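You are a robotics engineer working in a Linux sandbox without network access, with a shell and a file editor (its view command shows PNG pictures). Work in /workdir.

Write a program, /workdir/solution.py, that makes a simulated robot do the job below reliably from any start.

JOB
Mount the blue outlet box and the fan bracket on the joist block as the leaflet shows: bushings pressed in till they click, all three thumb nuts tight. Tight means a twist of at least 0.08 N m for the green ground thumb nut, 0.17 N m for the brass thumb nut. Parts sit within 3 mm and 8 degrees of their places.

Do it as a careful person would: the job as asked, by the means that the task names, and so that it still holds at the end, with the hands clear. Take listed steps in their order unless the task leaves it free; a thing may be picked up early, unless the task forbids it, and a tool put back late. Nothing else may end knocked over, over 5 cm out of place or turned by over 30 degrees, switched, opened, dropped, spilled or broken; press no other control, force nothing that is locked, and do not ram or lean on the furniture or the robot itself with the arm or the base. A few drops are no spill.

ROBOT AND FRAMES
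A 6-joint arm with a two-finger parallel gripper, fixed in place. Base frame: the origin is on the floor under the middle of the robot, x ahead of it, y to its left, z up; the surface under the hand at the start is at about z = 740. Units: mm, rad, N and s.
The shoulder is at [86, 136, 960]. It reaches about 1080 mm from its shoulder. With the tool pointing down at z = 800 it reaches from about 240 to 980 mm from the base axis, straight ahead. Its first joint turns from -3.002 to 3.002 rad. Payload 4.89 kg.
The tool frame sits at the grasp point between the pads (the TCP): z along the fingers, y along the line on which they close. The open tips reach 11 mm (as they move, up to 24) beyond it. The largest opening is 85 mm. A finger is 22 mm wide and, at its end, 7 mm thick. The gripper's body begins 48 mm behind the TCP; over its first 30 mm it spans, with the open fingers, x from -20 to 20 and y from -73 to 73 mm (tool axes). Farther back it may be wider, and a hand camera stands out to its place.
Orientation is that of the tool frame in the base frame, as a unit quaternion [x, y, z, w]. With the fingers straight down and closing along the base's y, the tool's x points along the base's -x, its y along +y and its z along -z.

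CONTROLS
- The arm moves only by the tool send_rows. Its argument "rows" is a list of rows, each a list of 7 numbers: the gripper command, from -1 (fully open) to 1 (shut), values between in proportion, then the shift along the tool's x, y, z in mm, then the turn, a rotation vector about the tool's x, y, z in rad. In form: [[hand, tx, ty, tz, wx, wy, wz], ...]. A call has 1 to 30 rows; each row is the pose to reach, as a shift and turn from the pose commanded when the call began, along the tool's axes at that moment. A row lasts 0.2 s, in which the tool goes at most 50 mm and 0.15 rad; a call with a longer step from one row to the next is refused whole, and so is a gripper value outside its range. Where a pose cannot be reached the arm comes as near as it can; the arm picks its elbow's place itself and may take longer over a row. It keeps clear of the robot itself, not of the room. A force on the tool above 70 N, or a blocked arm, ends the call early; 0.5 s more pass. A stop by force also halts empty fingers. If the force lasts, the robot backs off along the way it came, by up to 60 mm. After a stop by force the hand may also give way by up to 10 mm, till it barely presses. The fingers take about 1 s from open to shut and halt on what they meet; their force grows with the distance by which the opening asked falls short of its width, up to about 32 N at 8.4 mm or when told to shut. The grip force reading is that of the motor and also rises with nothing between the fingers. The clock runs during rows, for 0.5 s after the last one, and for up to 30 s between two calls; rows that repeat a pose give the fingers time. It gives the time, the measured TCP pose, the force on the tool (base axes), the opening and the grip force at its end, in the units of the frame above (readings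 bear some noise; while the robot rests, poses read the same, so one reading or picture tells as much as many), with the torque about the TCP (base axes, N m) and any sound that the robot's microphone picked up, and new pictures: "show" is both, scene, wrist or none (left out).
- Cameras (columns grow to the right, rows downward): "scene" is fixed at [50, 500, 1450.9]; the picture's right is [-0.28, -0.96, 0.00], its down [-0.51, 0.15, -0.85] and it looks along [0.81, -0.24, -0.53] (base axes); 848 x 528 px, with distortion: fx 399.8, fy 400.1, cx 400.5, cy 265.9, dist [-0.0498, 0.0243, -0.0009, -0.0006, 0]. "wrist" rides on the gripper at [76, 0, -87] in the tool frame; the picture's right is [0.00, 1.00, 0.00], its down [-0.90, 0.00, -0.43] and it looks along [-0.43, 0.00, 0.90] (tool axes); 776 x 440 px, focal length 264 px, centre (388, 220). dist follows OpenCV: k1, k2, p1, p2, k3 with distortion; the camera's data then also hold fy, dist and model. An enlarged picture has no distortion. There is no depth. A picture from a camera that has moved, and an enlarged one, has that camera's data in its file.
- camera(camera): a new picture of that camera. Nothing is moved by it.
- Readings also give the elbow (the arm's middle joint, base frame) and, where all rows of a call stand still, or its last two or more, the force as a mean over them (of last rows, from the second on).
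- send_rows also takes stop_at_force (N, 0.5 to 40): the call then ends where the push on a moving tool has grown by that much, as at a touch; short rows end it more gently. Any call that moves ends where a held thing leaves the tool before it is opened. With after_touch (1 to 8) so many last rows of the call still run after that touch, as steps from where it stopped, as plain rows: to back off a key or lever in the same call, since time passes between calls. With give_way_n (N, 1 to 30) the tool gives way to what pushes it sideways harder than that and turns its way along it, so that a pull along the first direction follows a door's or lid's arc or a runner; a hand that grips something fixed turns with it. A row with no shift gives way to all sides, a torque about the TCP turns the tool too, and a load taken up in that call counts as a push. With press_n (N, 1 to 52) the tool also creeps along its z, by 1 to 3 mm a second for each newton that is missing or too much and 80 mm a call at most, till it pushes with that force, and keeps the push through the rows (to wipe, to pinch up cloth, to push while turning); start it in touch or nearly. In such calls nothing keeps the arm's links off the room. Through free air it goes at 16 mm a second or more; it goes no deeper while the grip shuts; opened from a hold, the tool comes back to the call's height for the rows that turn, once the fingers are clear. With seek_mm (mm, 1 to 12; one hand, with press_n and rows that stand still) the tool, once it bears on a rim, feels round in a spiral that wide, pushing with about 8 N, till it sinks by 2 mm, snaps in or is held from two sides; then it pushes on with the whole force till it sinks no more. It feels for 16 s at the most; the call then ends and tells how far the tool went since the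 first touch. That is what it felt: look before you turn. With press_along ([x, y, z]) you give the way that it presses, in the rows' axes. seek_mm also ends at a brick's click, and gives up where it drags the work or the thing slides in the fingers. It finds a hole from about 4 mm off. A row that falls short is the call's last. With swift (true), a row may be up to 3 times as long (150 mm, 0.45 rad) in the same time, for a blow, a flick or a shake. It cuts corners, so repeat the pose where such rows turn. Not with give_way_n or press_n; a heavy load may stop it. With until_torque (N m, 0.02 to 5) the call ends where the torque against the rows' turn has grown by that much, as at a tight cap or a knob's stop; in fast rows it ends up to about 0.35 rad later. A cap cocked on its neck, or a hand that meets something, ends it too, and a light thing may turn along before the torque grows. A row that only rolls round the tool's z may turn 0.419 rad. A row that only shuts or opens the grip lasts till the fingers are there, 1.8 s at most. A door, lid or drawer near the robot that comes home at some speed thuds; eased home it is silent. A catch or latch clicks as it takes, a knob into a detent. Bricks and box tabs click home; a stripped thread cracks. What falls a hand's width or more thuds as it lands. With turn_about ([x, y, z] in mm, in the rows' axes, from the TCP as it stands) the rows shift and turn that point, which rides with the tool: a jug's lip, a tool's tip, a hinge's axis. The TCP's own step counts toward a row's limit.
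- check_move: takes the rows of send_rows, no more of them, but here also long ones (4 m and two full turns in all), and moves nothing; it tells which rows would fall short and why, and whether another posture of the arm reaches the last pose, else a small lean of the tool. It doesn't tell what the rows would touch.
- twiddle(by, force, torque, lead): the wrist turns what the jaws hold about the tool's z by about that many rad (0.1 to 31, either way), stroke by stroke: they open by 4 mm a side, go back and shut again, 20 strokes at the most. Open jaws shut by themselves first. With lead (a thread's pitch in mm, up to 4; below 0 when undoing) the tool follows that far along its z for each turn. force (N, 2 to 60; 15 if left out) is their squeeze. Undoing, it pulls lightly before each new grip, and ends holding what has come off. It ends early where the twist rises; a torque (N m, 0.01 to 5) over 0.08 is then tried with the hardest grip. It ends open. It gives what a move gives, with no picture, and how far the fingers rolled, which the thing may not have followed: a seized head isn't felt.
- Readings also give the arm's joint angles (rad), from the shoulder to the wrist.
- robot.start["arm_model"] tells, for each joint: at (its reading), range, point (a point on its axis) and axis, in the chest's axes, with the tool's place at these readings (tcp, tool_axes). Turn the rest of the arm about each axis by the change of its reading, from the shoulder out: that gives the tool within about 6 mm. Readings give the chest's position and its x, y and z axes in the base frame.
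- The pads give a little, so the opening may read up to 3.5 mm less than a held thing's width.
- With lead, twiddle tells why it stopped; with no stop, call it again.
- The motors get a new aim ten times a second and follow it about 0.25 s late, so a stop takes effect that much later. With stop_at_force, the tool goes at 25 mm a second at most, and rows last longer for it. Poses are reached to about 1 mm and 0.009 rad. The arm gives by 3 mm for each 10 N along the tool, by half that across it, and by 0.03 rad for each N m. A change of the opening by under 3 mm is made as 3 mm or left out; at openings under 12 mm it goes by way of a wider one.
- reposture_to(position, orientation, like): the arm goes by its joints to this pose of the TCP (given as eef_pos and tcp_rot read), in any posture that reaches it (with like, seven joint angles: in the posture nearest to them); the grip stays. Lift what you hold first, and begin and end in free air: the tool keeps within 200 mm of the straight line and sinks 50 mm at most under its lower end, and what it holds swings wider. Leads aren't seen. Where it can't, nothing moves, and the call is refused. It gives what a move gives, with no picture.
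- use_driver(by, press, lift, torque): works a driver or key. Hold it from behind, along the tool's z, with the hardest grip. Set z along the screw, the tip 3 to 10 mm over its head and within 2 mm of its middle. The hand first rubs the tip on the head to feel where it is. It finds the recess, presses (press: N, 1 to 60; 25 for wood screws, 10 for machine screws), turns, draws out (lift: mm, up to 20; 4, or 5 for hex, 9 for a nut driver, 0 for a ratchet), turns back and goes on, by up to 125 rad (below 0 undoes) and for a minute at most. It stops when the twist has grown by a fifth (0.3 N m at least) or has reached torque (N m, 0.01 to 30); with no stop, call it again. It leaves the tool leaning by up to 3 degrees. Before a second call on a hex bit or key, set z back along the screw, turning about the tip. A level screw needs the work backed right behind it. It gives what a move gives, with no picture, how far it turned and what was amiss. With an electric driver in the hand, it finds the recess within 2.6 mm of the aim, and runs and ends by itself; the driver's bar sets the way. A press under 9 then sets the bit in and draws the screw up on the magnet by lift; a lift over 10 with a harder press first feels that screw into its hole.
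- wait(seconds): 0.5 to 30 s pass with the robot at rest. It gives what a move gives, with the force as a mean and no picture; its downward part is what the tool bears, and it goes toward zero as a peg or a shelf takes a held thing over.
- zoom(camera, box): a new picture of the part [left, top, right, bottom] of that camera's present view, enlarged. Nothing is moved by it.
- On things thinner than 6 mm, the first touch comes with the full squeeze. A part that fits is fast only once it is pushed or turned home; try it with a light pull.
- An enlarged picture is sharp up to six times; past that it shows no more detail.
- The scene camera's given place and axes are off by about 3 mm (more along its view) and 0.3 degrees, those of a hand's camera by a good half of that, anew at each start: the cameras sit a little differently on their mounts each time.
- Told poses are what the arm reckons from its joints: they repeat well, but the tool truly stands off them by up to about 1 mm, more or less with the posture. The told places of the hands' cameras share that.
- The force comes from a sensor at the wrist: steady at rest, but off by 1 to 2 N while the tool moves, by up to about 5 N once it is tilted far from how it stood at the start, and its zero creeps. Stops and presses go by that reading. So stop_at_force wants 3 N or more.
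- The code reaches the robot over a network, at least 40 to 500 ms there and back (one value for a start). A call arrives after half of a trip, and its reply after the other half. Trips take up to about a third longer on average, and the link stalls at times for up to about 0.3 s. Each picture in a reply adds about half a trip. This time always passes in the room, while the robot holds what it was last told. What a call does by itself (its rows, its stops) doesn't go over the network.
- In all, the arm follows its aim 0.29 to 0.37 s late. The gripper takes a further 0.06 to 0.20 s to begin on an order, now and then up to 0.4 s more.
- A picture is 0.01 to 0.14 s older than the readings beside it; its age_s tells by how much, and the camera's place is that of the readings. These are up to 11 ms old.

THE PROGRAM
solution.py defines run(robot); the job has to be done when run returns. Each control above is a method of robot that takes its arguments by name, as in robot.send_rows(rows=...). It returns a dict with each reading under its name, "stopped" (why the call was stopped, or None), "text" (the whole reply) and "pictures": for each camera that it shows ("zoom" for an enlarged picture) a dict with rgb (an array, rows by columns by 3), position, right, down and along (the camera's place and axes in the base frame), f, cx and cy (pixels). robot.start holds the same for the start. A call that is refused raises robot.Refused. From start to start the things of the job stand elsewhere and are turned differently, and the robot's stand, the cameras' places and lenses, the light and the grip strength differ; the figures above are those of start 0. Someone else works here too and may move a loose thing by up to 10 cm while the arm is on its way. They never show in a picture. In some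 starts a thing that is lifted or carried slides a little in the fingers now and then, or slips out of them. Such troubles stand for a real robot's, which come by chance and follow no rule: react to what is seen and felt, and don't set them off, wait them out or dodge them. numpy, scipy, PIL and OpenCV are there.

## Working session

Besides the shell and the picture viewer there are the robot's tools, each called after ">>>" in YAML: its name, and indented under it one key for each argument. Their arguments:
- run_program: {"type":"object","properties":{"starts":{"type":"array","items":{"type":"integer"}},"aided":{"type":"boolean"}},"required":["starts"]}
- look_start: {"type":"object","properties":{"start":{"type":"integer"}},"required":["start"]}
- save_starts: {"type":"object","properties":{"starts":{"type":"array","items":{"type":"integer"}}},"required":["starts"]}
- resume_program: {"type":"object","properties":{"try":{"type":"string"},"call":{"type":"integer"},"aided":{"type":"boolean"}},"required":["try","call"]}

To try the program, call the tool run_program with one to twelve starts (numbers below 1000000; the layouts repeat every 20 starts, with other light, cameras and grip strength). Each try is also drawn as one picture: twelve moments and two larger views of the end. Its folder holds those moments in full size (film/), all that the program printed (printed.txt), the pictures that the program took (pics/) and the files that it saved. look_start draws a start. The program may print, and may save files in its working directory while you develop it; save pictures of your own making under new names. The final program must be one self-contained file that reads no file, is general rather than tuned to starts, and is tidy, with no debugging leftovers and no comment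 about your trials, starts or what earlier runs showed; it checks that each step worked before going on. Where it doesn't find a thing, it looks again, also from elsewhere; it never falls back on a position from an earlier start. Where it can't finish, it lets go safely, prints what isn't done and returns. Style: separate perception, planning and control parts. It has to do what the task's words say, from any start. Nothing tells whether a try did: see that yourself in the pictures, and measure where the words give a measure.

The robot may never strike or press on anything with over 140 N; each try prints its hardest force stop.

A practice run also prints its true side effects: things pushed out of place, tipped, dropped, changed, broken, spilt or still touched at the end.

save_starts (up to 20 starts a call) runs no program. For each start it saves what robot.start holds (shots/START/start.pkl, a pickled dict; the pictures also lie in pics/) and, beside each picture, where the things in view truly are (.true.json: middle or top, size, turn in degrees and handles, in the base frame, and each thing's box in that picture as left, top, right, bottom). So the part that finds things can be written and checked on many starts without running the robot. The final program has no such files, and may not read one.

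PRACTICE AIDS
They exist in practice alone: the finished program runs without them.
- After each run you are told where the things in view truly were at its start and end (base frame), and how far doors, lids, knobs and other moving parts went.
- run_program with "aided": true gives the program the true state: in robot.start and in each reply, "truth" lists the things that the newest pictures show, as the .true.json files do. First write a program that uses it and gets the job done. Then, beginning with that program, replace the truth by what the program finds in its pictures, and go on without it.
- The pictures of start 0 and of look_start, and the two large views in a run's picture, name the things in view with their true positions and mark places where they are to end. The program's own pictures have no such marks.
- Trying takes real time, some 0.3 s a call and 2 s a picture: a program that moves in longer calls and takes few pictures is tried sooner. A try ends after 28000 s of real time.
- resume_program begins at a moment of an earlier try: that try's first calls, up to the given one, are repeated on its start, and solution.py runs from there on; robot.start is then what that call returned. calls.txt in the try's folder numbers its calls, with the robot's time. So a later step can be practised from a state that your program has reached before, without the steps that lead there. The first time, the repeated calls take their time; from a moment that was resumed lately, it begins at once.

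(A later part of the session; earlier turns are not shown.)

```bash
cd /workdir && cat src/a_geometry.py src/b_models.py
```

```text
"""Mounts the outlet box and the fan bracket on the joist block, in the leaflet's order.

Parts of this file: geometry and part models, perception, planning, control, the job.
Lengths are in mm and angles in rad; a pose is a 4 x 4 matrix.
"""
from collections import namedtuple
from contextlib import suppress
from functools import lru_cache
from itertools import product

import cv2
import numpy as np
from scipy import ndimage
from scipy.spatial.transform import Rotation

# ======================================================================================
# Geometry
# ======================================================================================

X, Y, Z = np.eye(3)
DEG = np.pi / 180


def unit(v):
    v = np.asarray(v, float)
    return v / np.maximum(np.linalg.norm(v, axis=-1, keepdims=True), 1e-12)


def length(v):
    return float(np.linalg.norm(v))


def angle_between(a, b):
    return float(np.arccos(np.clip(unit(a) @ unit(b), -1, 1)))


def wrap(angle):
    return (angle + np.pi) % (2 * np.pi) - np.pi


def pose(rotation=np.eye(3), position=(0, 0, 0)):
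    matrix = np.eye(4)
    matrix[:3, :3], matrix[:3, 3] = rotation, position
    return matrix


def shift(*offset):
    return pose(position=np.ravel(offset))


def turn(vector):
    return pose(cv2.Rodrigues(np.asarray(vector, float))[0])


def twist(vector):
    """The pose for a shift followed by a rotation vector."""
    return shift(vector[:3]) @ turn(vector[3:])


def untwist(matrix):
    return np.r_[matrix[:3, 3], Rotation.from_matrix(matrix[:3, :3]).as_rotvec()]


def inverse(matrix):
    rotation = matrix[:3, :3].T
    return pose(rotation, -rotation @ matrix[:3, 3])


def carry(matrix, points):
    return np.asarray(points) @ matrix[:3, :3].T + matrix[:3, 3]


def swing(start, end):
    """The shortest rotation that takes one direction to another."""
    axis = np.cross(start, end)
    if length(axis) < 1e-9:
        axis = np.cross(start, X if abs(start[0]) < 0.9 else Y)
    return turn(unit(axis) * angle_between(start, end))


def blend(start, end, share):
    return start @ twist(untwist(inverse(start) @ end) * share)


def heading(vector):
    return float(np.arctan2(vector[1], vector[0]))


def tilt_of(matrix):
    return angle_between(matrix[:3, 2], Z)


def levelled(matrix):
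    return shift(matrix[:3, 3]) @ turn(heading(matrix[:3, 0]) * Z)


class Cone:
    """An upright frustum."""

    def __init__(self, x, y, r0, z0, r1, z1):
        self.x, self.y, self.r0, self.z0, self.r1, self.z1 = x, y, r0, z0, r1, z1
        self.slope = (r1 - r0) / (z1 - z0)

    def distance(self, p, overlap=0.0):
        z = p[..., 2]
        radius = self.r0 + self.slope * (np.clip(z, self.z0, self.z1) - self.z0)
        side = np.hypot(p[..., 0] - self.x, p[..., 1] - self.y) - radius
        return combine(side, np.maximum(self.z0 - z, z - self.z1) - overlap)

    def curves(self, step):
        for r, z in ((self.r0, self.z0), (self.r1, self.z1)):
            a = np.linspace(0, 2 * np.pi, max(12, int(2 * np.pi * r / step)), endpoint=False)
            yield (np.c_[self.x + r * np.cos(a), self.y + r * np.sin(a), z + 0 * a],
                   np.c_[-np.sin(a), np.cos(a), 0 * a])

    def outline(self, eye, step):
        """The two lines along which an eye sees the mantle end."""
        away = np.hypot(eye[0] - self.x, eye[1] - self.y)
        if self.slope or away < 1.5 * self.r0:
            return
        for sign in (-1, 1):
            a = heading(eye[:2] - (self.x, self.y)) + sign * np.arccos(self.r0 / away)
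            x, y = self.x + self.r0 * np.cos(a), self.y + self.r0 * np.sin(a)
            yield segment((x, y, self.z0), (x, y, self.z1), step)


class Prism:
    """A convex polygon (counter-clockwise) drawn out along the last of the given axes."""

    def __init__(self, corners, low, high, axes=(0, 1, 2)):
        self.corners, self.low, self.high = np.array(corners, float), low, high
        self.axes = list(axes)
        sides = unit(np.roll(self.corners, -1, 0) - self.corners)
        self.normals = np.c_[sides[:, 1], -sides[:, 0]]
        self.offsets = (self.normals * self.corners).sum(1)

    def distance(self, p, overlap=0.0):
        u, v, w = (p[..., axis] for axis in self.axes)
        side = np.maximum.reduce([u * a + v * b - c
                                  for (a, b), c in zip(self.normals, self.offsets)])
        return combine(side, np.maximum(self.low - w, w - self.high) - overlap)

    def curves(self, step):
        order = np.argsort(self.axes)
        for a, b in zip(self.corners, np.roll(self.corners, -1, 0)):
            for start, end in (((*a, self.low), (*b, self.low)), ((*a, self.high), (*b, self.high)),
                               ((*a, self.low), (*a, self.high))):
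                yield segment(np.array(start)[order], np.array(end)[order], step)

    def outline(self, eye, step):
        return ()


def combine(side, end):
    both = np.hypot(np.maximum(side, 0), np.maximum(end, 0))
    return both + np.minimum(np.maximum(side, end), 0)


def segment(start, end, step):
    start, end = np.array(start, float), np.array(end, float)
    count = int(round(length(end - start) / step))
    shares = (np.arange(count)[:, None] + 0.5) / max(count, 1)
    return start + shares * (end - start), np.tile(unit(end - start), (count, 1))


def slab(x0, x1, y0, y1, z0, z1):
    return Prism([(x0, y0), (x1, y0), (x1, y1), (x0, y1)], z0, z1)


def lathe(profile, at=(0, 0)):
    """The cones of a turned piece, from its (radius, height) profile."""
    return [Cone(*at, *a, *b) for a, b in zip(profile, profile[1:]) if b[1] > a[1]]


def rod(radius, z0, z1, at=(0, 0)):
    return lathe([(radius, z0), (radius, z1)], at)


class Shape:
    """Solids less cuts, plus things set into the cuts, with the edges that a camera can see."""

    def __init__(self, solids, cuts=(), inserts=(), step=2.0):
        self.solids, self.cuts, self.inserts, self.step = solids, list(cuts), list(inserts), step
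        curves = [c for piece in solids + self.cuts + self.inserts for c in piece.curves(step)]
        points, tangents = (np.vstack(column) for column in zip(*curves))
        keep = np.zeros(len(points), bool)
        keep[np.unique(points.round(2) + 0.0, axis=0, return_index=True)[1]] = True
        keep &= self.on_surface(points)
        self.points, self.tangents = points[keep], tangents[keep]
        self.middle = (self.points.min(0) + self.points.max(0)) / 2
        self.radius = np.linalg.norm(self.points - self.middle, axis=1).max()

    def distance(self, p):
        """About the signed distance of points from the surface."""
        d = np.minimum.reduce([piece.distance(p) for piece in self.solids])
        for piece in self.cuts:
            d = np.maximum(d, -piece.distance(p, 0.3))
        for piece in self.inserts:
            d = np.minimum(d, piece.distance(p))
        return d

    def on_surface(self, points):
        around = self.distance(points[:, None] + 0.3 * np.array(list(product((-1, 1), repeat=3))))
        return (around.min(1) < -0.05) & (around.max(1) > 0.05)

    def hides(self, points, eye):
        """Which points lie behind this shape for the eye (all in the shape's frame)."""
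        rays = unit(eye - points)
        along = ((self.middle - points) * rays).sum(1)
        chord = self.radius ** 2 + along ** 2 - ((self.middle - points) ** 2).sum(1)
        near = (chord > 0) & (along + np.sqrt(np.abs(chord)) > 0.5)
        half = np.sqrt(chord[near])
        first = np.maximum(along[near] - half, 0.5)
        last = np.minimum(along[near] + half, np.linalg.norm(eye - points[near], axis=1))
        shares = np.linspace(0, 1, int(np.clip(2 * self.radius, 24, 90))) ** 1.6
        steps = first[:, None] + (last - first)[:, None] * shares
        samples = points[near, None] + steps[..., None] * rays[near, None]
        hidden = np.zeros(len(points), bool)
        hidden[near] = (self.distance(samples.astype(np.float32)) < -0.08).any(1)
        return hidden

    def edges_from(self, eye):
        """The points and tangents of the edges that are in sight of the eye."""
        lines = [line for piece in self.solids + self.inserts
                 for line in piece.outline(eye, self.step)]
        points = np.vstack([self.points] + [line[0] for line in lines])
        tangents = np.vstack([self.tangents] + [line[1] for line in lines])
        seen = ~self.hides(points, eye) & (self.distance(points) < 0.1)
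        return points[seen], tangents[seen]


# ======================================================================================
# Models of the kit and of the hand
# ======================================================================================

def mirrored(corners):
    """A polygon that is symmetric about both axes, from its corners in the first quadrant."""
    half = corners + [(-x, y) for x, y in corners[::-1]]
    return half + [(-x, -y) for x, y in half]


def both_sides(profile, half_width):
    """A profile in the y-z plane and its mirror image, drawn out along x."""
    return [Prism(corners, -half_width, half_width, (1, 2, 0))
            for corners in (profile, [(-y, z) for y, z in profile[::-1]])]


# The bench frame lies in the middle of the block's top: x away from the robot, z up.
STUDS = [(42.0, -42.0), (-42.0, 42.0)]
CABLE_HOLES = [(28.0, 28.0), (-28.0, -28.0)]
STUD_TOP, BOARD_TOP, TABLE_TOP = 62.0, -46.0, -55.0
BOX_FLOOR, BOX_RIM, BOSS_TOP, GROUND_STUD_TOP = 2.7, 37.5, 7.0, 13.4

BLOCK = Shape([slab(-68, 68, -95, 95, -38, 0)]
              + [c for at in STUDS for c in lathe([(2.9, 0), (2.9, 61), (1.6, STUD_TOP)], at)],
              [c for at in CABLE_HOLES for c in rod(13.4, -38, 0, at)], step=4)
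BLOCK_FOOT = Shape([slab(-72, 72, -110, 110, BOARD_TOP, -38)], step=8)
BOARD = Shape([slab(-95, 145, -360, 360, TABLE_TOP, BOARD_TOP)], step=10)
PEGS = Shape([c for x in (-30, 30) for c in rod(6.5, BOARD_TOP, BOARD_TOP + 9, (x, -230))]
             + [c for y in (186, 245) for c in rod(3, BOARD_TOP, BOARD_TOP + 14, (-38, y))])

# The parts' frames lie in the middle of their undersides, z up as they are mounted.
BOX = Shape([slab(-59.3, 59.3, -59.3, 59.3, 0, BOX_RIM)],
            [slab(-56.7, 56.7, -56.7, 56.7, BOX_FLOOR, BOX_RIM)]
            + [c for at in STUDS for c in rod(4.2, 0, BOX_FLOOR, at)]
            + [c for at in CABLE_HOLES for c in rod(11.4, 0, BOX_FLOOR, at)],
            lathe([(6.8, BOX_FLOOR), (6.8, BOSS_TOP), (2.3, BOSS_TOP), (2.3, 12.6),
                   (1.6, GROUND_STUD_TOP)]),
            step=3.5)
BRACKET_HOLES = [(59.4, 0.0), (-59.4, 0.0)]
BRACKET = Shape([Prism(mirrored([(72.6, 10.5), (68.6, 13.7), (14, 35)]), 0, 3)] + rod(26, 40, 50)
                + both_sides([(29.4, 3), (32.2, 3), (26, 40), (23.2, 40)], 9.6),
                [c for at in BRACKET_HOLES for c in rod(3.8, 0, 3, at)] + rod(13.8, 0, 3)
                + lathe([(22.3, 40), (16.5, 50)]) + [slab(0, 30, -12, 12, 40, 50)], step=2.5)
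GREEN = Shape(lathe([(7.1, 0), (7.1, 5), (9.8, 5), (9.8, 14.2), (9.1, 15)]), rod(2.9, 0, 15),
              step=1.3)
BRASS = Shape(lathe([(7.6, 0), (7.6, 5), (11.9, 5), (11.9, 14.2), (11.2, 15)]), rod(3.4, 0, 15),
              step=1.5)
BUSHING = Shape(lathe([(10.6, 0), (10.6, 6), (14.1, 6), (14.1, 18)]),
                lathe([(7, 0), (7, 17), (8, 18)]), step=2)
SPACER = Shape(rod(7, 0, 36), lathe([(4.35, 0), (3.5, 0.85), (3.5, 35.15), (4.35, 36)]), step=1.5)
ISOLATOR = Shape(rod(11, 0, 9), lathe([(4.7, 0), (3.7, 1), (3.7, 8), (4.7, 9)]), step=1.5)
WASHER = Shape(rod(11, 0, 2), rod(3.8, 0, 2), step=1.5)

# width: across the jaws; band: the heights between which the jaws bear on it;
# tips: how far above its underside the fingertips end; flips: both ends are alike.
Kind = namedtuple('Kind', 'name shape colour width band tips flips')
OUTLET_BOX = Kind('blue outlet box', BOX, 'blue', 2.6, (15, BOX_RIM), 15, False)
FAN_BRACKET = Kind('fan bracket', BRACKET, 'black', 52, (40, 50), 39.5, False)
GREEN_NUT = Kind('green ground thumb nut', GREEN, 'green', 19.6, (5, 14.2), 4, False)
BRASS_NUT = Kind('brass thumb nut', BRASS, 'brass', 23.8, (5, 14.2), 5, False)
CABLE_BUSHING = Kind('cable bushing', BUSHING, 'white', 28.2, (6, 18), 9, False)
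STEEL_SPACER = Kind('steel spacer', SPACER, 'steel', 14, (0, 36), 24, True)
RUBBER_ISOLATOR = Kind('rubber isolator', ISOLATOR, 'red', 22, (0, 9), 1.5, True)
WIDE_WASHER = Kind('wide washer', WASHER, 'steel', 22, (0, 2), -2.5, True)
LARGE = (OUTLET_BOX, FAN_BRACKET)
SMALL = (GREEN_NUT, BRASS_NUT, RUBBER_ISOLATOR, CABLE_BUSHING, STEEL_SPACER, WIDE_WASHER)

FULL_OPENING, PAD_HALF_WIDTH = 85.0, 11.0
CAMERA_PITCH = 25.5 * DEG
CAMERA_MOUNT = shift(75.1, 0, -87.2) @ turn(-CAMERA_PITCH * Y) @ turn(np.pi / 2 * Z)


def tip_reach(opening):
    """How far the fingertips reach beyond the TCP."""
    return np.sqrt(57.15 ** 2 - (opening / 2 - 4.9) ** 2) - 32.3


@lru_cache(None)
def fingers(opening):
    """The pads, their linkages and the palm, in the tool frame."""
    y, z = opening / 2, tip_reach(opening)
    outer = max(63, y + 31)
    return Shape(
        both_sides([(y, z - 38), (y + 6.5, z - 38), (y + 6.5, z), (y, z)], PAD_HALF_WIDTH)
        + both_sides([(y + 5, z - 40), (y + 13, z - 40), (y + 13, z - 6), (y + 5, z - 6)], 7.5)
        + both_sides([(min(y, 7), -87), (40, -100), (outer, -72 - y / 2), (y + 33, z - 45),
                      (y + 15, z - 38), (y, z - 38)], 14)
        + [Prism([(-42, -100), (42, -100), (42, -80), (25, -50), (-25, -50), (-42, -80)],
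                 -19.5, 19.5, (1, 2, 0))], step=4)


def skin(shape, step):
    """Points all over a shape's surface."""
    axes = [np.arange(a - step, b + step, step)
            for a, b in zip(shape.points.min(0), shape.points.max(0))]
    grid = np.stack(np.meshgrid(*axes), -1).reshape(-1, 3)
    depth = shape.distance(grid)
    return np.vstack([shape.points, grid[(depth <= 0) & (depth > -step)]])


HAND_BODY = skin(Shape(rod(38.5, -215, -100) + [slab(62, 100, -13, 13, -120, -84),
                                                slab(36, 70, -6, 6, -130, -105),
                                                slab(-55, -30, -15, 15, -125, -84)], step=10), 12)


@lru_cache(None)
def hand_points(opening):
    """Points on the hand, and the gap that each should keep from things."""
    points = np.vstack([skin(fingers(opening), 6), HAND_BODY])
    return points, 0.7 + 0.045 * np.maximum(tip_reach(opening) - points[:, 2] - 12, 0)
```

```bash
cd /workdir && cat src/c_vision.py src/e_bench.py
```

```text
# ======================================================================================
# Perception: pictures and model fitting
# ======================================================================================

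Body = namedtuple('Body', 'shape pose')
Fit = namedtuple('Fit', 'pose support merit')


class View:
    """A picture of the hand camera, with the camera's pose and what hides things in it."""

    def __init__(self, picture, tcp, mount, opening):
        axes = np.array([picture[name] for name in ('right', 'down', 'along')], float).T
        self.tool = pose(Rotation.from_matrix(axes).as_matrix() @ CAMERA_MOUNT[:3, :3].T, tcp)
        self.pose = self.tool @ mount
        self.hand = Body(fingers(round(opening)), self.tool)
        self.rgb = np.asarray(picture['rgb'], np.float32)
        self.f, self.centre = picture['f'], np.array([picture['cx'], picture['cy']]) - 0.5
        self.size = np.array(self.rgb.shape[1::-1])
        self.screens = []
        self.slopes = {}

    @property
    def eye(self):
        return self.pose[:3, 3]

    def project(self, points):
        local = carry(inverse(self.pose), points)
        return self.centre + self.f * local[..., :2] / np.maximum(local[..., 2:], 1e-3)

    def ray(self, pixels):
        flat = (np.asarray(pixels, float) - self.centre) / self.f
        return unit(np.concatenate([flat, np.ones_like(flat[..., :1])], -1)) @ self.pose[:3, :3].T

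    def on_plane(self, pixels, z):
        rays = self.ray(pixels)
        return self.eye + rays * (z - self.eye[2]) / rays[..., 2:]

    def holds(self, pixels, margin=0):
        return ((pixels >= margin) & (pixels <= self.size - 1 - margin)).all(-1)

    def scale_at(self, point):
        """Pixels per mm at a point."""
        return self.f / carry(inverse(self.pose), point)[2]

    def gradient(self, blur):
        """The colour gradient along columns and rows, in units of the picture's grain."""
        if blur not in self.slopes:
            smooth = cv2.GaussianBlur(self.rgb, (0, 0), blur)
            gx, gy = (cv2.Sobel(smooth, cv2.CV_32F, *order) for order in ((1, 0), (0, 1)))
            grain = np.percentile(np.sqrt((gx * gx + gy * gy).sum(2))[::3, ::3], 40) + 1.0
            self.slopes[blur] = gx / np.float32(grain), gy / np.float32(grain)
        return self.slopes[blur]

    def directions(self, shrink):
        """The edges' doubled direction as (cos, sin) in a shrunk picture; 0 where it is plain."""
        if ('directions', shrink) not in self.slopes:
            small = cv2.resize(self.rgb, None, fx=shrink, fy=shrink, interpolation=cv2.INTER_AREA)
            small = cv2.GaussianBlur(small, (0, 0), 0.7)
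            gx, gy = (cv2.Sobel(small, cv2.CV_32F, *order) for order in ((1, 0), (0, 1)))
            xx, yy, xy = (gx * gx).sum(2), (gy * gy).sum(2), (gx * gy).sum(2)
            grain = 9 * np.percentile(xx + yy, 40) + 400
            field = np.dstack([xx - yy, 2 * xy]) / (xx + yy + grain)[..., None]
            self.slopes['directions', shrink] = cv2.GaussianBlur(field, (0, 0), 0.7)
        return self.slopes['directions', shrink]

    def clear_of_hand(self):
        """A mask of the pixels that the robot's own fingers do not cover."""
        mask = np.zeros(self.rgb.shape[:2], np.uint8)
        for piece in self.hand.shape.solids:
            points = carry(self.tool, np.vstack([curve[0] for curve in piece.curves(3)]))
            ahead = points[(points - self.eye) @ self.pose[:3, 2] > 8]
            cv2.fillConvexPoly(mask, cv2.convexHull(self.project(ahead).astype(np.int32)), 1)
        return ndimage.distance_transform_edt(mask == 0) > self.f / 22

    def screened(self, points):
        hidden = np.zeros(len(points), bool)
        for shape, place in [self.hand] + self.screens:
            back = inverse(place)
            hidden[~hidden] = shape.hides(carry(back, points[~hidden]), carry(back, self.eye))
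        return hidden


def sample(image, pixels):
    pixels = np.asarray(pixels, np.float32)
    return cv2.remap(image, pixels[..., 0], pixels[..., 1], cv2.INTER_LINEAR,
                     borderMode=cv2.BORDER_REPLICATE)


def visible_edges(view, shape, place):
    points, tangents = shape.edges_from(carry(inverse(place), view.eye))
    world = carry(place, points)
    seen = view.holds(view.project(world), 4)
    seen[seen] = ~view.screened(world[seen])
    return points[seen], tangents[seen]


def draw_edges(view, place, points, tangents):
    """Where edge points fall in the picture, and their normals there."""
    pixels = view.project(carry(place, points))
    along = unit(view.project(carry(place, points + 0.1 * tangents)) - pixels)
    return pixels, np.stack([-along[..., 1], along[..., 0]], -1)


def find_edges(view, pixels, normals, reach):
    """For each point: the offset along its normal to the likeliest edge, and a weight.

    The soft edges of shadows and of the sheen on round things weigh little.
    """
    steps = np.arange(-np.ceil(reach) - 4, np.ceil(reach) + 4.5)
    grid = pixels[:, None] + steps[:, None] * normals[:, None]
    gx, gy = (sample(image, grid) for image in view.gradient(1.2))
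    nx, ny = normals[:, 0, None, None], normals[:, 1, None, None]
    across = np.linalg.norm(gx * nx + gy * ny, axis=-1)
    lengthwise = np.linalg.norm(gx * ny - gy * nx, axis=-1)[:, 4:-4]
    steps, before, here, after = steps[4:-4], across[:, 3:-5], across[:, 4:-4], across[:, 5:-3]
    peak = (here > before) & (here >= after) & (here > 1.8 * lengthwise) & (here > 1.8)
    flank = np.minimum(across[:, :-8], across[:, 8:]) / np.maximum(here, 1e-6)
    weight = peak * here ** 2 / (here ** 2 + 9) * np.clip((0.65 - flank) / 0.3, 0.1, 1)
    best = np.argmax(weight * np.exp(-(steps / reach) ** 2 * 1.5), 1)
    a, b, c = (profile[np.arange(len(best)), best] for profile in (before, here, after))
    offsets = steps[best] + np.clip((c - a) / np.maximum(2 * (2 * b - a - c), 1e-6), -1, 1)
    return offsets, weight[np.arange(len(best)), best]


def edge_equations(view, place, points, tangents, reach):
    """Misfits (px), weights, and their derivatives by the body's and the camera's twist."""
    pixels, normals = draw_edges(view, place, points, tangents)
    offsets, weights = find_edges(view, pixels, normals, reach)
    relative = inverse(view.pose) @ place
    local = carry(relative, points)
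    slope = np.c_[normals, -(normals * local[:, :2]).sum(1) / local[:, 2]] * view.f / local[:, 2:]
    own = slope @ relative[:3, :3]
    weights = weights / (1 + (offsets / (0.35 * reach)) ** 2)
    return (offsets, weights, np.c_[own, np.cross(points, own)],
            -np.c_[slope, np.cross(local, slope)])


def fit_pose(views, shape, place, reach=2.0, spread=(4, 4, 4, 0.2, 0.2, 0.2)):
    """Draws a shape onto the edges in the views, from a guess that is within reach (mm).

    spread tells how far each coordinate may leave the guess, in the shape's frame.
    support is the share of the visible edges that the pictures confirm; merit weighs the
    confirmed edges against the missing ones, to compare two fits of one shape.
    """
    guess, prior = place, np.diag(1 / np.square(spread))
    scales = [view.scale_at(carry(place, shape.middle)) for view in views]
    for step, share in enumerate((1, 1, 0.7, 0.5, 0.35, 0.25, 0.15, 0.1, 0, 0)):
        if step in (0, 3, 7):
            edges = [visible_edges(view, shape, place) for view in views]
        matrix, vector = prior.copy(), -prior @ untwist(inverse(guess) @ place)
        confirmed = 0.0
        for view, scale, (points, tangents) in zip(views, scales, edges):
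            if len(points):
                pixels = max(2.5, 0.25 * scale, share * reach * scale)
                offsets, weights, slopes, _ = edge_equations(view, place, points, tangents, pixels)
                matrix += slopes.T * weights @ slopes / pixels ** 2
                vector += slopes.T * weights @ offsets / pixels ** 2
                confirmed += np.minimum(2 * weights, 1).sum()
        place = place @ twist(np.linalg.solve(matrix, vector))
    count = sum(len(points) for points, _ in edges)
    return Fit(place, confirmed / max(count, 30), confirmed - 0.45 * count)


def slide(view, shape, guess, radius, normal=Z):
    """Slides a guess across the picture, within a plane, to where its edges match best."""
    middle = carry(guess, shape.middle)
    scale = view.scale_at(middle)
    shrink = min(1.0, 1 / round(max(1, 2 * scale * shape.radius ** 0.6 / 7)) * 2)
    points, tangents = shape.edges_from(carry(inverse(guess), view.eye))
    pixels, normals = draw_edges(view, guess, points, tangents)
    doubled = np.c_[normals[:, 0] ** 2 - normals[:, 1] ** 2, 2 * normals[:, 0] * normals[:, 1]]
    span = int(np.ceil(radius * scale * shrink))
    field = np.pad(view.directions(shrink), ((2 * span + 1,) * 2, (2 * span + 1,) * 2, (0, 0)))
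    corners = np.round((pixels + 0.5) * shrink - 0.5).astype(int) + span + 1
    corners = np.clip(corners, 0, np.array(field.shape[1::-1]) - 2 * span - 1)
    windows = np.lib.stride_tricks.sliding_window_view(field, (2 * span + 1,) * 2, (0, 1))
    scores = np.tensordot(doubled, windows[corners[:, 1], corners[:, 0]], 2)
    row, column = np.unravel_index(np.argmax(scores), scores.shape)
    ray = view.ray(view.project(middle) + (np.array([column, row]) - span) / shrink)
    moved = view.eye + ray * ((middle - view.eye) @ normal) / (ray @ normal)
    return scores[row, column] - 0.12 * len(points), shift(moved - middle) @ guess


def nudge(view, shape, place, radius):
    """A lying part's pose, shifted over the ground to where most of its edges show sharply."""
    points, tangents = visible_edges(view, shape, place)
    along = unit(place[:3, 2] * (1, 1, 0))
    steps = np.arange(-radius, radius + 0.1, 1.5)
    offsets = np.array([a * along + b * np.cross(Z, along) for a in steps for b in steps])
    reach = max(2.5, view.scale_at(place[:3, 3]))
    scores = [np.minimum(2 * edge_equations(view, shift(offset) @ place, points, tangents, reach)[1],
                         1).sum() if len(points) else 0 for offset in offsets]
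    return shift(offsets[np.argmax(scores)]) @ place


def rock(view, shape, score, place, normal):
    """Turns a match about its own axes, in ever smaller steps, while that improves it."""
    for angle in np.array([8, 4, 2]) * DEG:
        for axis, sign in product((Z, X, Y), (1, -1)):
            turned = place @ shift(shape.middle) @ turn(sign * angle * axis) @ shift(-shape.middle)
            score, place = max((score, place), slide(view, shape, turned, 6, normal),
                               key=lambda match: match[0])
    return place


def search(views, shape, guesses, radius, normal=Z, keep=4):
    """Fits of the most promising guesses, the best first. The first view leads."""
    matches = sorted((slide(views[0], shape, guess, radius, normal) for guess in guesses),
                     key=lambda match: -match[0])[:keep]
    fits = []
    for score, place in matches:
        if shape.radius > 40:
            place = rock(views[0], shape, score, place, normal)
        fit = fit_pose(views[:1], shape, place, 1.2 + shape.radius / 40, (6, 6, 6, 0.3, 0.3, 0.3))
        fits.append(fit_pose(views, shape, fit.pose, 1.5))
    return sorted(fits, key=lambda fit: -fit.merit)


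def calibrate(views, shape, place):
    """The camera's true place on the hand, and the pose of the fixed shape in the views."""
    correction = np.eye(4)
    prior = np.diag(np.r_[np.zeros(6), 1 / np.square([2, 2, 2, 0.004, 0.004, 0.004])])
    edges = [visible_edges(view, shape, place) for view in views]
    for reach in (18, 18, 14, 10, 8, 6, 4, 4, 3, 3, 3):
        matrix, vector = prior.copy(), -prior @ np.r_[np.zeros(6), untwist(correction)]
        for view, (points, tangents) in zip(views, edges):
            offsets, weights, own, lens = edge_equations(view, place, points, tangents, reach)
            slopes = np.c_[own, lens]
            matrix += slopes.T * weights @ slopes / reach ** 2
            vector += slopes.T * weights @ offsets / reach ** 2
        change = np.linalg.solve(matrix, vector)
        place, correction = place @ twist(change[:6]), correction @ twist(change[6:])
        for view in views:
            view.pose = view.tool @ CAMERA_MOUNT @ correction
    return CAMERA_MOUNT @ correction, place


# ======================================================================================
# Planning: what stands where, and where the arm can go
# ======================================================================================

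class Trouble(Exception):
    """A step did not work as planned."""


class OutOfReach(Trouble):
    """The hand cannot get to where it is needed."""


class NotFound(Trouble):
    """A part cannot be found, wherever one looks."""


class Thing:
    """A loose part, or what may be one."""

    def __init__(self, kind, place, sureness=1.0):
        self.kind, self.pose, self.sureness = kind, place, sureness
        self.failed_grasps = []

    @property
    def body(self):
        return Body(self.kind.shape, self.pose)

    @property
    def middle(self):
        return carry(self.pose, self.kind.shape.middle)


def gaps(bodies, points, limit):
    """The distances of points from the nearest body, up to a limit."""
    result = np.full(len(points), float(limit))
    for shape, place in bodies:
        near = ((points - carry(place, shape.middle)) ** 2).sum(1) < (shape.radius + limit) ** 2
        if near.any():
            result[near] = np.minimum(result[near],
                                      shape.distance(carry(inverse(place), points[near])))
    return result


class Bench:
    """The work place: table, board and block, the parts on them, and the room's other things."""

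    CELL = 8.0
    CORNER = np.array([-480.0, -880.0, TABLE_TOP])
    CELLS = (150, 220, 70)

    def __init__(self, block):
        self.block, self.frame = block, levelled(block)
        self.loose, self.mounted, self.mistaken = [], [], []
        self.grey = np.full(3, 100.0)
        self.set_heights(np.full(self.CELLS[:2], float(TALLEST_THING)))

    @property
    def table(self):
        return self.frame[2, 3] + TABLE_TOP

    def standing(self, but=None):
        """The block and the parts, mounted or loose."""
        return self.fixed(but) + [thing.body for thing in self.loose if thing is not but]

    def fixed(self, but=None):
        return ([Body(BLOCK, self.block), Body(BLOCK_FOOT, self.block), Body(PEGS, self.frame)]
                + [thing.body for thing in self.mounted if thing is not but])

    def may_hold(self, kind, point, but=None):
        """Whether a spot is neither a known part's nor one that has twice passed for this kind."""
        size = kind.shape.radius
        return (all(length(point - thing.middle) > 0.7 * min(size, thing.kind.shape.radius)
                    for thing in self.loose + self.mounted if thing is not but)
                and sum(length(point - thing.middle) < 0.5 * size
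                        for thing in self.mistaken if thing.kind is kind) < 2)

    def move_block(self, block):
        """Takes a new pose of the block; what is mounted on it goes along."""
        for thing in self.mounted:
            thing.pose = block @ inverse(self.block) @ thing.pose
        self.block = block

    def forget(self, thing):
        self.loose.remove(thing)
        self.mistaken.append(thing)

    def set_heights(self, heights):
        """Takes a map of how far the room's other things rise over the table."""
        levels = (np.arange(self.CELLS[2]) + 0.5) * self.CELL
        taken = heights[..., None] > levels
        outside, inside = (ndimage.distance_transform_edt(mask) for mask in (~taken, taken))
        self.heights = heights
        self.room = (np.where(taken, 0.5 - inside, outside - 0.5) * self.CELL).astype(np.float32)

    def room_gaps(self, points):
        cells = (carry(inverse(self.frame), points) - self.CORNER) / self.CELL - 0.5
        return ndimage.map_coordinates(self.room, cells.T, order=1, mode='nearest')

    def ground_gaps(self, points):
        return np.minimum(BOARD.distance(carry(inverse(self.frame), points)),
                          points[:, 2] - self.table)

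    def gaps(self, points, but=None, limit=40):
        """Distances from the table and from all things of the kit."""
        return np.minimum(gaps(self.standing(but), points, limit), self.ground_gaps(points))

    def hit(self, start, direction):
        """Where a ray first meets the table, the board, the block or what is mounted on it."""
        fixed = [Body(BOARD, self.frame)] + self.fixed()
        end = (self.table - start[2]) / direction[2]
        steps = np.arange(end, max(0, end + 170 / direction[2]), -0.5)[::-1]
        points = start + steps[:, None] * direction
        inside = gaps(fixed, points, 1) < 0
        return points[np.argmax(inside) if inside.any() else -1]

    def hover(self, points):
        """How far a part's points float over the table and all that is fixed on it."""
        return np.minimum(gaps(self.fixed(), points, 40), self.ground_gaps(points)).min()

    def ground(self, point):
        return self.hit(np.r_[point[:2], self.table + 170], -Z)[2]

    def open_sight(self, eye, point, but=None):
        """Whether nothing stands between an eye and a point."""
        line = point + np.arange(25, length(eye - point), 3)[:, None] * unit(eye - point)
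        return self.gaps(line, but).min() > 5 and self.room_gaps(line).min() > 0


class Kinematics:
    """The arm's joints, from the robot's own description of them."""

    def __init__(self, start):
        model = start['arm_model']
        self.used = [i for i, axis in enumerate(model['axis']) if any(axis)]
        self.chest = pose(np.array(start['chest axes']).T, start['chest position'])
        self.at, self.range, self.points, self.axes = (
            np.array(model[name], float)[self.used] for name in ('at', 'range', 'point', 'axis'))
        self.tool = pose(Rotation.from_matrix(np.array(model['tool_axes']).T).as_matrix(),
                         model['tcp'])
        elbow, wrist, offset, _ = self.points[2:]
        knuckle = carry(self.tool, -242 * Z)
        self.balls = [(2, np.linspace(elbow, wrist, 7)), (3, np.linspace(wrist, offset, 3)),
                      (4, np.linspace(offset, knuckle, 3))]

    def links(self, joints):
        link, links = self.chest, []
        for angle, point, axis in zip(joints - self.at, self.points, self.axes):
            step = turn(angle * unit(axis))
            step[:3, 3] = point - step[:3, :3] @ point
            link = link @ step
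            links.append(link)
        return links

    def forward(self, joints):
        return self.links(joints)[-1] @ self.tool

    def spine(self, joints):
        """Points in the middle of the forearm and the wrist."""
        links = self.links(joints)
        return np.vstack([carry(links[index], points) for index, points in self.balls])

    def leeway(self, joints):
        """How far (rad) the joints are from their ends, from singular postures and from the mast.

        The mast stands behind the base; the upper arm meets it when it leans back on the left.
        """
        base, shoulder, elbow, _, wrist, _ = joints
        return min(*(joints - self.range[:, 0]), *(self.range[:, 1] - joints), elbow - 0.24,
                   np.sin(wrist) - 0.24, shoulder + 0.5 - 0.2 * base, base + 1.95)

    def solve(self, goal, joints=None, leeway=0.06):
        """The joint angles for a tool pose, elbow up; None where it is out of easy reach."""
        if joints is None:
            wrist = carry(goal, -242 * Z)
            base = heading(wrist[:2] - self.points[0, :2]) - 135 / length(wrist[:2])
            upright = swing(goal[:3, 2], -Z) @ goal
            joints = np.array([base, 0.2, 1.9, 2.1, np.pi / 2,
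                               wrap(base - heading(-upright[:3, 0]))])
        for _ in range(25):
            links = self.links(joints)
            tool = links[-1] @ self.tool
            miss = np.r_[goal[:3, 3] - tool[:3, 3],
                         300 * cv2.Rodrigues(goal[:3, :3] @ tool[:3, :3].T)[0].ravel()]
            if length(miss) < 0.05:
                joints[5] = wrap(joints[5])
                return joints if self.leeway(joints) > leeway else None
            axes = np.array([link[:3, :3] @ axis for link, axis in zip(links, self.axes)])
            arms = tool[:3, 3] - [carry(link, point) for link, point in zip(links, self.points)]
            slopes = np.c_[np.cross(axes, arms), 300 * axes].T
            step = np.linalg.solve(slopes.T @ slopes + 4 * np.eye(6), slopes.T @ miss)
            joints = joints + step / max(1, np.abs(step).max() / 0.5)
        return None
```

```bash
cd /workdir && cat src/d_survey.py
```

```text
# ======================================================================================
# Perception: finding the board, the parts and the obstacles
# ======================================================================================

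TALLEST_THING = 290


def tint(rgb):
    """A colour without its brightness: how much red and green exceed blue, in logarithms."""
    return np.log((rgb[..., :2] + 4) / (rgb[..., 2:] + 4))


def board_guesses(views, table, count=3):
    """Likely bench frames: where a grey board's outline stands out from the wooden table."""
    cell, half = 8.0, 200
    grid = np.stack(np.meshgrid(*[np.arange(-half, half) * cell] * 2, indexing='ij'), -1)
    points = np.dstack([grid, np.full(grid.shape[:2], table + BOARD_TOP - TABLE_TOP)])
    total, weight = np.zeros((2, *grid.shape[:2]), np.float32)
    for view in views:
        pixels = view.project(points)
        clear = sample(view.clear_of_hand().astype(np.float32), pixels) > 0.99
        near = (300 / np.linalg.norm(points - view.eye, axis=-1)) ** 6 * clear * view.holds(pixels)
        total += near * tint(sample(cv2.blur(view.rgb, (3, 3)), pixels))[..., 0]
        weight += near
    seen = (weight > 1e-4).astype(np.float32)
    wood = total / np.maximum(weight, 1e-9)
    blur = lambda image: cv2.GaussianBlur(image, (0, 0), 8)
    contrast = np.clip(wood - blur(wood * seen) / (blur(seen) + 1e-6), -0.15, 0.15) * seen
    patch = grid[half - 55:half + 56, half - 55:half + 56]
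    matches = []
    for angle in np.arange(0, 360, 4) * DEG:
        x, y = np.moveaxis(patch @ turn(angle * Z)[:2, :2], -1, 0)
        rim = np.maximum(np.abs(x - 25) - 120, np.abs(y) - 360)
        block = np.maximum(np.abs(x) - 68, np.abs(y) - 95)
        template = np.sign(rim) * (np.abs(rim) < 36) + 1.0 * (block < -10)
        scores = cv2.filter2D(contrast, -1, template.astype(np.float32))
        scores[grid @ turn(angle * Z)[:2, 0] < 200] = 0
        spot = np.unravel_index(np.argmax(scores), scores.shape)
        matches.append((scores[spot], shift(*grid[spot], table - TABLE_TOP) @ turn(angle * Z)))
    frames = []
    for _, frame in sorted(matches, key=lambda match: -match[0]):
        if all(length(frame[:3, 3] - other[:3, 3]) > 60 for other in frames):
            frames.append(frame)
    return frames[:count]


def pixel_grid(view):
    return np.stack(np.meshgrid(*(np.arange(n) for n in view.size)), -1)


def board_rim(local):
    """The distance of bench points from the board's outline, below 0 inside it."""
    return np.maximum(np.abs(local[..., 0] - 25) - 120, np.abs(local[..., 1]) - 360)


def silhouette(view, bodies, growth=0):
    """A mask of the pixels within the bodies' outlines, grown by about so many mm."""
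    mask = np.zeros(view.rgb.shape[:2], np.uint8)
    for shape, place in bodies:
        points = carry(place, shape.middle + (shape.points - shape.middle) * (1 + growth / shape.radius))
        if ((points - view.eye) @ view.pose[:3, 2]).min() > 10:
            cv2.fillConvexPoly(mask, cv2.convexHull(view.project(points).astype(np.int32)), 1)
    return mask > 0


def bare_ground(view, bench):
    """A mask of the pixels that show only the table, the board and the kit."""
    pixels = pixel_grid(view)
    usable = view.clear_of_hand() & (view.ray(pixels)[..., 2] < -0.3)
    local = carry(inverse(bench.frame), view.on_plane(pixels, bench.table))
    rim = board_rim(local)
    smooth = cv2.GaussianBlur(view.rgb, (0, 0), 1.2)
    light, tints = np.log(smooth.mean(2) + 10), tint(smooth)
    layers = np.dstack([light, 1.5 * tints])
    steep = np.sqrt(sum(np.gradient(layers, axis=axis) ** 2 for axis in (0, 1)).sum(2))
    bare = usable & (rim < 8)
    border = usable & (rim > 10) & (rim < 60) & (local[..., 0] < 150)
    if border.sum() > 200:
        woody = ((np.linalg.norm(tints - np.median(tints[border], axis=0), axis=-1) < 0.2)
                 & (light > np.median(light[border]) - 0.7) & (steep < 0.05))
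        labels, count = ndimage.label(ndimage.binary_opening(usable & woody))
        in_front = np.bincount(labels[local[..., 0] < 130], minlength=count + 1) > 1200
        bare |= ndimage.binary_dilation(in_front[labels] & (labels > 0), iterations=2)
    bare |= silhouette(view, bench.standing(), 8)
    disc = cv2.getStructuringElement(cv2.MORPH_ELLIPSE, (13, 13))
    return usable & (cv2.morphologyEx(bare.astype(np.uint8), cv2.MORPH_CLOSE, disc) > 0)


def obstacle_heights(views, bench):
    """How high things may rise over the table: no ray to bare ground passes through them.

    What cannot be seen through is taken to rise away from the robot no more steeply than a
    propped leaflet, and a wall is taken to stand where the table ends.
    """
    cells = np.stack(np.meshgrid(*(np.arange(n) + 0.5 for n in bench.CELLS[:2]), indexing='ij'), -1)
    local = bench.CORNER + np.dstack([cells, 0 * cells[..., 0]]) * bench.CELL
    ground = carry(bench.frame, local)
    levels = np.arange(0, TALLEST_THING, bench.CELL)
    taken = np.ones((*ground.shape[:2], len(levels)), bool)
    for view in views:
        bare = np.pad(bare_ground(view, bench), 1).astype(np.float32)
        for index, level in enumerate(levels):
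            taken[..., index] &= sample(bare, view.project(ground + level * Z) + 1) < 0.9
    table = ~taken[..., 0]
    rows = np.flatnonzero(table.mean(1) > 0.25)
    heights = np.zeros(table.shape)
    for row in range(rows[0] + 2, rows[-1] + 1):
        cap = np.maximum(heights[row - 1] + 2.2 * bench.CELL, 50)
        heights[row] = ((levels + bench.CELL) * (taken[row] & (levels < cap[:, None]))).max(1)
        heights[row] = np.minimum(heights[row], cap)
    heights[rows[-1] + 1:] = np.inf
    return heights


def board_grey(views, bench):
    """The board's colour in the pictures, against which other colours are judged."""
    points = carry(bench.frame, [(x, y, BOARD_TOP) for x in range(-80, 140, 20)
                                 for y in range(-340, 350, 20) if abs(y) > 130])
    colours = []
    for view in views:
        pixels = view.project(points)
        clear = sample(view.clear_of_hand().astype(np.float32), pixels[None])[0] > 0.9
        colours.append(sample(view.rgb, pixels[None])[0][clear & view.holds(pixels)])
    return np.median(np.vstack(colours), axis=0)


def looks(colour, rgb, grey):
    """Which pixels may show a thing of the named colour."""
    red, green = np.moveaxis(tint(rgb) - tint(grey), -1, 0)
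    neutral = (red > -0.3) & (np.abs(red - 1.3 * green) < 0.25)
    return {'red': red - green > 0.55,
            'green': (green - red > 0.25) & (green > 0.25),
            'blue': (red < -0.3) & (green < -0.15),
            'brass': (red > 0.75) & (green > 0.5) & (red - green < 0.55),
            'white': neutral & (red < 0.35),
            'steel': neutral & (red < 0.7),
            'black': neutral & (red < 0.6)}[colour]


def contrasts(view, bench, span):
    """How much lighter each pixel is than the ground around it, and how different in tint."""
    if ('contrasts', span) not in view.slopes:
        scale = view.scale_at(view.on_plane(view.size / 2, bench.table))
        shrink = min(1.0, 21 / (scale * span))
        shrunk = lambda image: cv2.resize(image.astype(np.float32), None, fx=shrink, fy=shrink,
                                          interpolation=cv2.INTER_AREA)
        pixels, back = pixel_grid(view), inverse(bench.frame)
        top, foot = (board_rim(carry(back, view.on_plane(pixels, bench.table + z))) for z in (9, 0))
        clear = view.clear_of_hand() & ~silhouette(view, view.screens[:2], 2)
        smooth = cv2.GaussianBlur(view.rgb, (0, 0), 0.8)
        light, colour = np.zeros((2, *top.shape), np.float32) + [[[np.inf]]]
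        board, table = top < -2, np.minimum(top, foot) > 2
        for own, other in ((board, table), (table, board)):
            unknown = shrunk(own & clear) < 0.99
            if not unknown.all():
                nearest = ndimage.distance_transform_edt(unknown, None, False, True)
                filled = shrunk(view.rgb)[tuple(nearest)].astype(np.uint8)
                ground = cv2.resize(cv2.medianBlur(filled, 21).astype(np.float32), tuple(view.size))
                lighter = np.log((smooth.mean(2) + 8) / (ground.mean(2) + 8))
                unlike = np.linalg.norm(tint(smooth) - tint(ground), axis=-1)
                better = ~other & (np.hypot(lighter, unlike) < np.hypot(light, colour))
                light[better], colour[better] = lighter[better], unlike[better]
        light[~board & ~table] = np.maximum(light[~board & ~table], 0)
        view.slopes['contrasts', span] = [np.where(clear & np.isfinite(image), image, 0)
                                          for image in (light, colour)]
    return view.slopes['contrasts', span]


def evidence_of(view, kind, bench):
    """From 0 to 1, how much each pixel stands out from the ground in a part's colour."""
    coloured = looks(kind.colour, cv2.GaussianBlur(view.rgb, (0, 0), 0.8), bench.grey)
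    if kind.colour in ('blue', 'red', 'green', 'brass'):
        return coloured.astype(np.float32)
    light, colour = contrasts(view, bench, 200 if kind in LARGE else 80)
    shade = {'black': 1.3, 'steel': 0.6, 'white': 0.0}[kind.colour]
    contrast = np.hypot(np.maximum(light * (kind.colour != 'black'), -shade * light), colour)
    return (coloured * np.clip(contrast / 0.15 - 1, 0, 1)).astype(np.float32)


def circle(radius, z=0.0, angles=np.arange(0, 360, 30) * DEG):
    return np.c_[radius * np.cos(angles), radius * np.sin(angles), z + 0 * angles]


def bore_darkness(view, bench):
    """For each pixel, how much darker it is than all of a spacer's top around it would be."""
    light = np.log(cv2.GaussianBlur(view.rgb, (0, 0), 0.8).mean(2) + 10)
    tops = view.on_plane(pixel_grid(view)[::2, ::2], bench.table + 40)
    ring = np.min([sample(light, view.project(tops + offset)) for offset in circle(5.5)], axis=0)
    return cv2.resize(ring, tuple(view.size)) - cv2.dilate(light, np.ones((5, 5)))


def sightings(view, kind, bench):
    """(strength, point) of the spots that may be a part of a kind."""
    scale = view.scale_at(view.on_plane(view.size / 2, bench.table))
    known = [body for body in view.screens if body.shape is not PEGS]
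    free = view.clear_of_hand() & ~silhouette(view, known, 2)
    spread, height = kind.shape.radius * scale / 3, kind.shape.middle[2]
    cues = [(cv2.GaussianBlur(evidence_of(view, kind, bench) * free, (0, 0), spread), 0.15, height)]
    if kind is STEEL_SPACER:
        cues.append((bore_darkness(view, bench) * free * 2, 1.4, 2 * height))
    found = []
    for evidence, least, level in cues:
        peaks = (evidence == ndimage.maximum_filter(evidence, int(4 * spread))) & (evidence > least)
        for strength, ray in zip(evidence[peaks], view.ray(np.argwhere(peaks)[:, ::-1])):
            if ray[2] < -0.5:
                point = bench.hit(view.eye, ray) + ray * level / ray[2] + (height - level) * Z
                if kind in LARGE or bench.room_gaps(point[None])[0] > -16:
                    found.append((strength * ray[2] ** 2, point))
    return found


STANDING, LYING, LEANING = ((5, 5, 0.7, 0.004, 0.004, 0.3), (0.7, 5, 5, 0.3, 0.01, 0.3),
                            (5, 5, 5, 0.2, 0.2, 0.3))


def postures(kind, may_lean):
    """(rotation, spread) for the ways in which a part can rest."""
    if kind in LARGE:
        return [(turn(angle * DEG * Z), LEANING if may_lean else STANDING)
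                for angle in range(0, 180 if kind is OUTLET_BOX else 360, 10)]
    ways = [(turn(side * np.pi * X), STANDING) for side in range(2 - kind.flips)]
    tilts = [(90, 15, LYING)] * (kind is not WIDE_WASHER)
    if may_lean:
        tilts += [(tilt, 30, LEANING) for tilt in ((20, 40, 75) if tilts else (20, 40))]
    for tilt, step, spread in tilts:
        ways += [(turn(angle * DEG * Z) @ turn(tilt * DEG * Y), spread)
                 for angle in range(0, 180 if kind.flips and tilt == 90 else 360, step)]
    return ways


def rested(view, shape, place, bench):
    """The pose moved along the line of sight until the part bears on what lies under it."""
    sight = carry(place, shape.middle) - view.eye
    for _ in range(3):
        place = shift(-bench.hover(carry(place, shape.points)) * sight / sight[2]) @ place
    return place


def spacer_look(view, place, bench):
    """From 0 to 1, how well a spacer shows: standing by its dark bore, lying by its streaks."""
    place = right_way_up(STEEL_SPACER, place)
    smooth = cv2.GaussianBlur(view.rgb, (0, 0), 0.8).mean(2)
    light = lambda rings: np.log(sample(smooth, view.project(carry(place, rings))) + 10)
    if tilt_of(place) < 45 * DEG:
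        top, bore = light([circle(5.7, 36), circle(1.5, 36)])
        return float(np.clip((top.min() - bore.max()) / 0.7, 0, 1))
    angles = heading(carry(inverse(place), view.eye)) + np.linspace(-1, 1, 9)
    side = light([circle(7, z, angles) for z in np.arange(3, 34, 2.0)])
    streaks = side.mean(0)
    ends = np.sqrt(((light([circle(7, z, angles) for z in (-3, 39)]) - streaks) ** 2).mean(1))
    marks = (streaks.std() / 0.11, streaks.std() / (2 * side.std(0).mean() + 0.01), ends.min() / 0.17,
             (streaks.max() - np.log(bench.grey.mean() + 10)) / 0.3)
    return float(np.clip(marks, 0, 1).prod())


def stands_out(view, kind, place, bench):
    """From 0 to 1, how well a part's outline holds what shows in its colour, and all of it."""
    if kind is STEEL_SPACER:
        return spacer_look(view, place, bench)
    evidence, body = evidence_of(view, kind, bench), [Body(kind.shape, place)]
    inside = silhouette(view, body)
    around = silhouette(view, body, 5) & ~silhouette(view, body, 1.5)
    if kind.colour == 'steel':
        around &= contrasts(view, bench, 80)[0] > -0.1
    filled = min(evidence[inside].sum() / (inside.sum() + 1) / (0.4 if kind.colour in ('steel', 'black') else 0.7), 1)
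    share = float(filled * (1 - evidence[around].sum() / (around.sum() + 20)))
    return share ** 0.4 if kind is FAN_BRACKET else share


def recognise(view, kind, point, bench, radius):
    """The likeliest pose of a part within a radius of a point, with how sure that is."""
    shape, ray = kind.shape, unit(point - view.eye)
    foot = bench.hit(view.eye, ray)
    may_lean = (abs(board_rim(carry(inverse(bench.frame), point))) < shape.radius + 8
                or gaps(view.screens, point[None], 100)[0] < shape.radius + 2)
    matches = []
    for rotation, spread in postures(kind, may_lean):
        height = foot[2] - carry(rotation, shape.points - shape.middle)[:, 2].min()
        middle = foot + ray * (height - foot[2]) / ray[2]
        guess = shift(middle) @ rotation @ shift(-shape.middle)
        matches.append((*slide(view, shape, guess, radius), spread))
    matches.sort(key=lambda match: -match[0])
    fits = []
    for spread in (STANDING, LYING, LEANING):
        for score, place, _ in [match for match in matches if match[2] is spread][:2]:
            if kind in LARGE and may_lean:
                place = rock(view, shape, score, place, Z)
            for reach in (1.2 + shape.radius / 40, 1.0):
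                fit = fit_pose([view], shape, rested(view, shape, place, bench), reach, spread)
                place = fit.pose
            fits.append((fit, spread))
    if kind is STEEL_SPACER:
        fit, _ = max((pair for pair in fits if pair[1] is LYING), key=lambda pair: pair[0].merit)
        place = nudge(view, shape, fit.pose, 13.5)
        fits.append((fit_pose([view], shape, rested(view, shape, place, bench), 1.0, LYING), LYING))
    elif kind in LARGE:
        fit, spread = max(fits, key=lambda pair: pair[0].merit)
        twin = fit.pose @ turn(np.pi / (2 if kind is OUTLET_BOX else 1) * Z)
        fits.append((fit_pose([view], shape, twin, 2.0, spread), spread))
    things = []
    for fit, spread in fits:
        place = rested(view, shape, fit.pose, bench)
        sureness = float(fit.support * stands_out(view, kind, fit.pose, bench))
        if length(place[:3, 3] - fit.pose[:3, 3]) > 3 + 0.03 * length(point - view.eye):
            sureness /= 2
        merit = (fit.merit + 20) * sureness * (0.85 if spread is LEANING else 1)
        things.append((merit, Thing(kind, right_way_up(kind, place), sureness)))
    return max(things, key=lambda pair: pair[0])[1]


def triangulate(views, kind, guesses, bench):
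    """The part's pose that suits all views best, with how sure that is."""
    shape = kind.shape
    fits = [refit(views, shape, guess) for guess in guesses]
    place = right_way_up(kind, max(fits, key=lambda fit: fit.merit).pose)
    if tilt_of(place) < (1.2 if kind in LARGE else 4.5) * DEG:
        middle = shift(carry(place, shape.middle))
        upright = middle @ swing(place[:3, 2], Z) @ inverse(middle) @ place
        place = fit_pose(views, shape, upright, 1.0, (4, 4, 4, 1e-4, 1e-4, 0.2)).pose
    sureness = (min(support_of(view, shape, place) for view in views)
                * np.mean([stands_out(view, kind, place, bench) for view in views]))
    return Thing(kind, place, sureness * (abs(bench.hover(carry(place, shape.points))) < 4))


def support_of(view, shape, place):
    """How well a picture confirms a pose, allowing for the arm's small errors."""
    return fit_pose([view], shape, place, 0.8, (0.3, 0.3, 0.3, 0.005, 0.005, 0.005)).support


def right_way_up(kind, place):
    if kind.flips and place[2, 2] < 0:
        return place @ shift(kind.shape.middle) @ turn(np.pi * X) @ shift(-kind.shape.middle)
    return place


def candidates(views, kind, bench):
    """Yields what may be a part of a kind in the views; the doubtful ones come last."""
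    for view in views:
        view.screens = bench.standing()
    seen = [(*sighting, view) for view in views for sighting in sightings(view, kind, bench)]
    tried, doubtful, size = [], [], kind.shape.radius
    for _, point, view in sorted(seen, key=lambda sighting: -sighting[0]):
        if len(tried) >= (8 if kind in LARGE else 36):
            break
        if sum(length(point - old) < size for old in tried) < 3 and bench.may_hold(kind, point):
            tried.append(point)
            thing = recognise(view, kind, point, bench, 0.3 * size + 6)
            if thing.sureness > 0.55:
                yield thing
            elif thing.sureness > 0.25:
                doubtful.append(thing)
    yield from sorted(doubtful, key=lambda thing: -thing.sureness)[:6]


def strays(views, kind, bench):
    """What may be a small part that has fallen on the block or into the box, the surest first."""
    found = []
    for view in views:
        for x, y in product(range(-60, 61, 20), range(-80, 81, 20)):
            point = carry(bench.block, (x, y, 0))
            point[2] = bench.ground(point) + 7
            if not view.screened(point[None])[0]:
                found.append(recognise(view, kind, point, bench, 12))
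    return sorted((thing for thing in found if thing.sureness > 0.25),
                  key=lambda thing: -thing.sureness)[:8]


def held_part(view, kind, grip):
    """The fit of a part in the fingers, in the tool frame; it may have slid between the pads."""
    shape, tool, large = kind.shape, view.tool, kind in LARGE
    firm = (3, 3, 3, 0.1, 0.1, 0.1) if large else (0.35, 0.2, 2, 0.01, 0.01, 0.01)
    loose = (4, 4, 4, 0.2, 0.2, 0.2) if large else (2, 0.2, 3, 0.01, 0.2, 0.01)
    fit = max((fit_pose([view], shape, shift(-sunk * Z) @ tool @ grip, 1.5, firm)
               for sunk in (0, 2.5, 5)), key=lambda fit: fit.merit)
    if fit.support < 0.75:
        pads = shift(0, 0, tip_reach(kind.width) - 5)
        guesses = [tool @ pads @ shift(0, 0, down) @ turn(angle * DEG * Y) @ inverse(pads) @ grip
                   for down in (-3, 0, 3, 6) for angle in range(-24, 25, 6 if large else 12)]
        matches = sorted((slide(view, shape, guess, 6, tool[:3, 2]) for guess in guesses),
                         key=lambda match: -match[0])
        for _, place in matches[:3]:
            aside = ((inverse(tool) @ place)[1, 3] - grip[1, 3]) * tool[:3, 1] * (not large)
            other = fit_pose([view], shape, shift(-aside) @ place, 1.5, loose)
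            if other.support > max(fit.support + 0.15, 0.5):
                fit = other
    return fit._replace(pose=inverse(tool) @ fit.pose)


def refit(views, shape, place, spread=(4, 4, 4, 0.2, 0.2, 0.2)):
    """Fits a shape whose pose is known to a few mm."""
    return fit_pose(views, shape, fit_pose(views, shape, place, 2.5, spread).pose, 1.0, spread)


def drift_of(view, body):
    """How far sideways a known body shows from where the arm's readings put it; None if gone."""
    fit = fit_pose([view], *body, 1.5, (0.8, 0.8, 0.01, 1e-4, 1e-4, 1e-4))
    return (fit.pose - body.pose)[:3, 3] * (fit.support > 0.4) if fit.support > 0.12 else None
```

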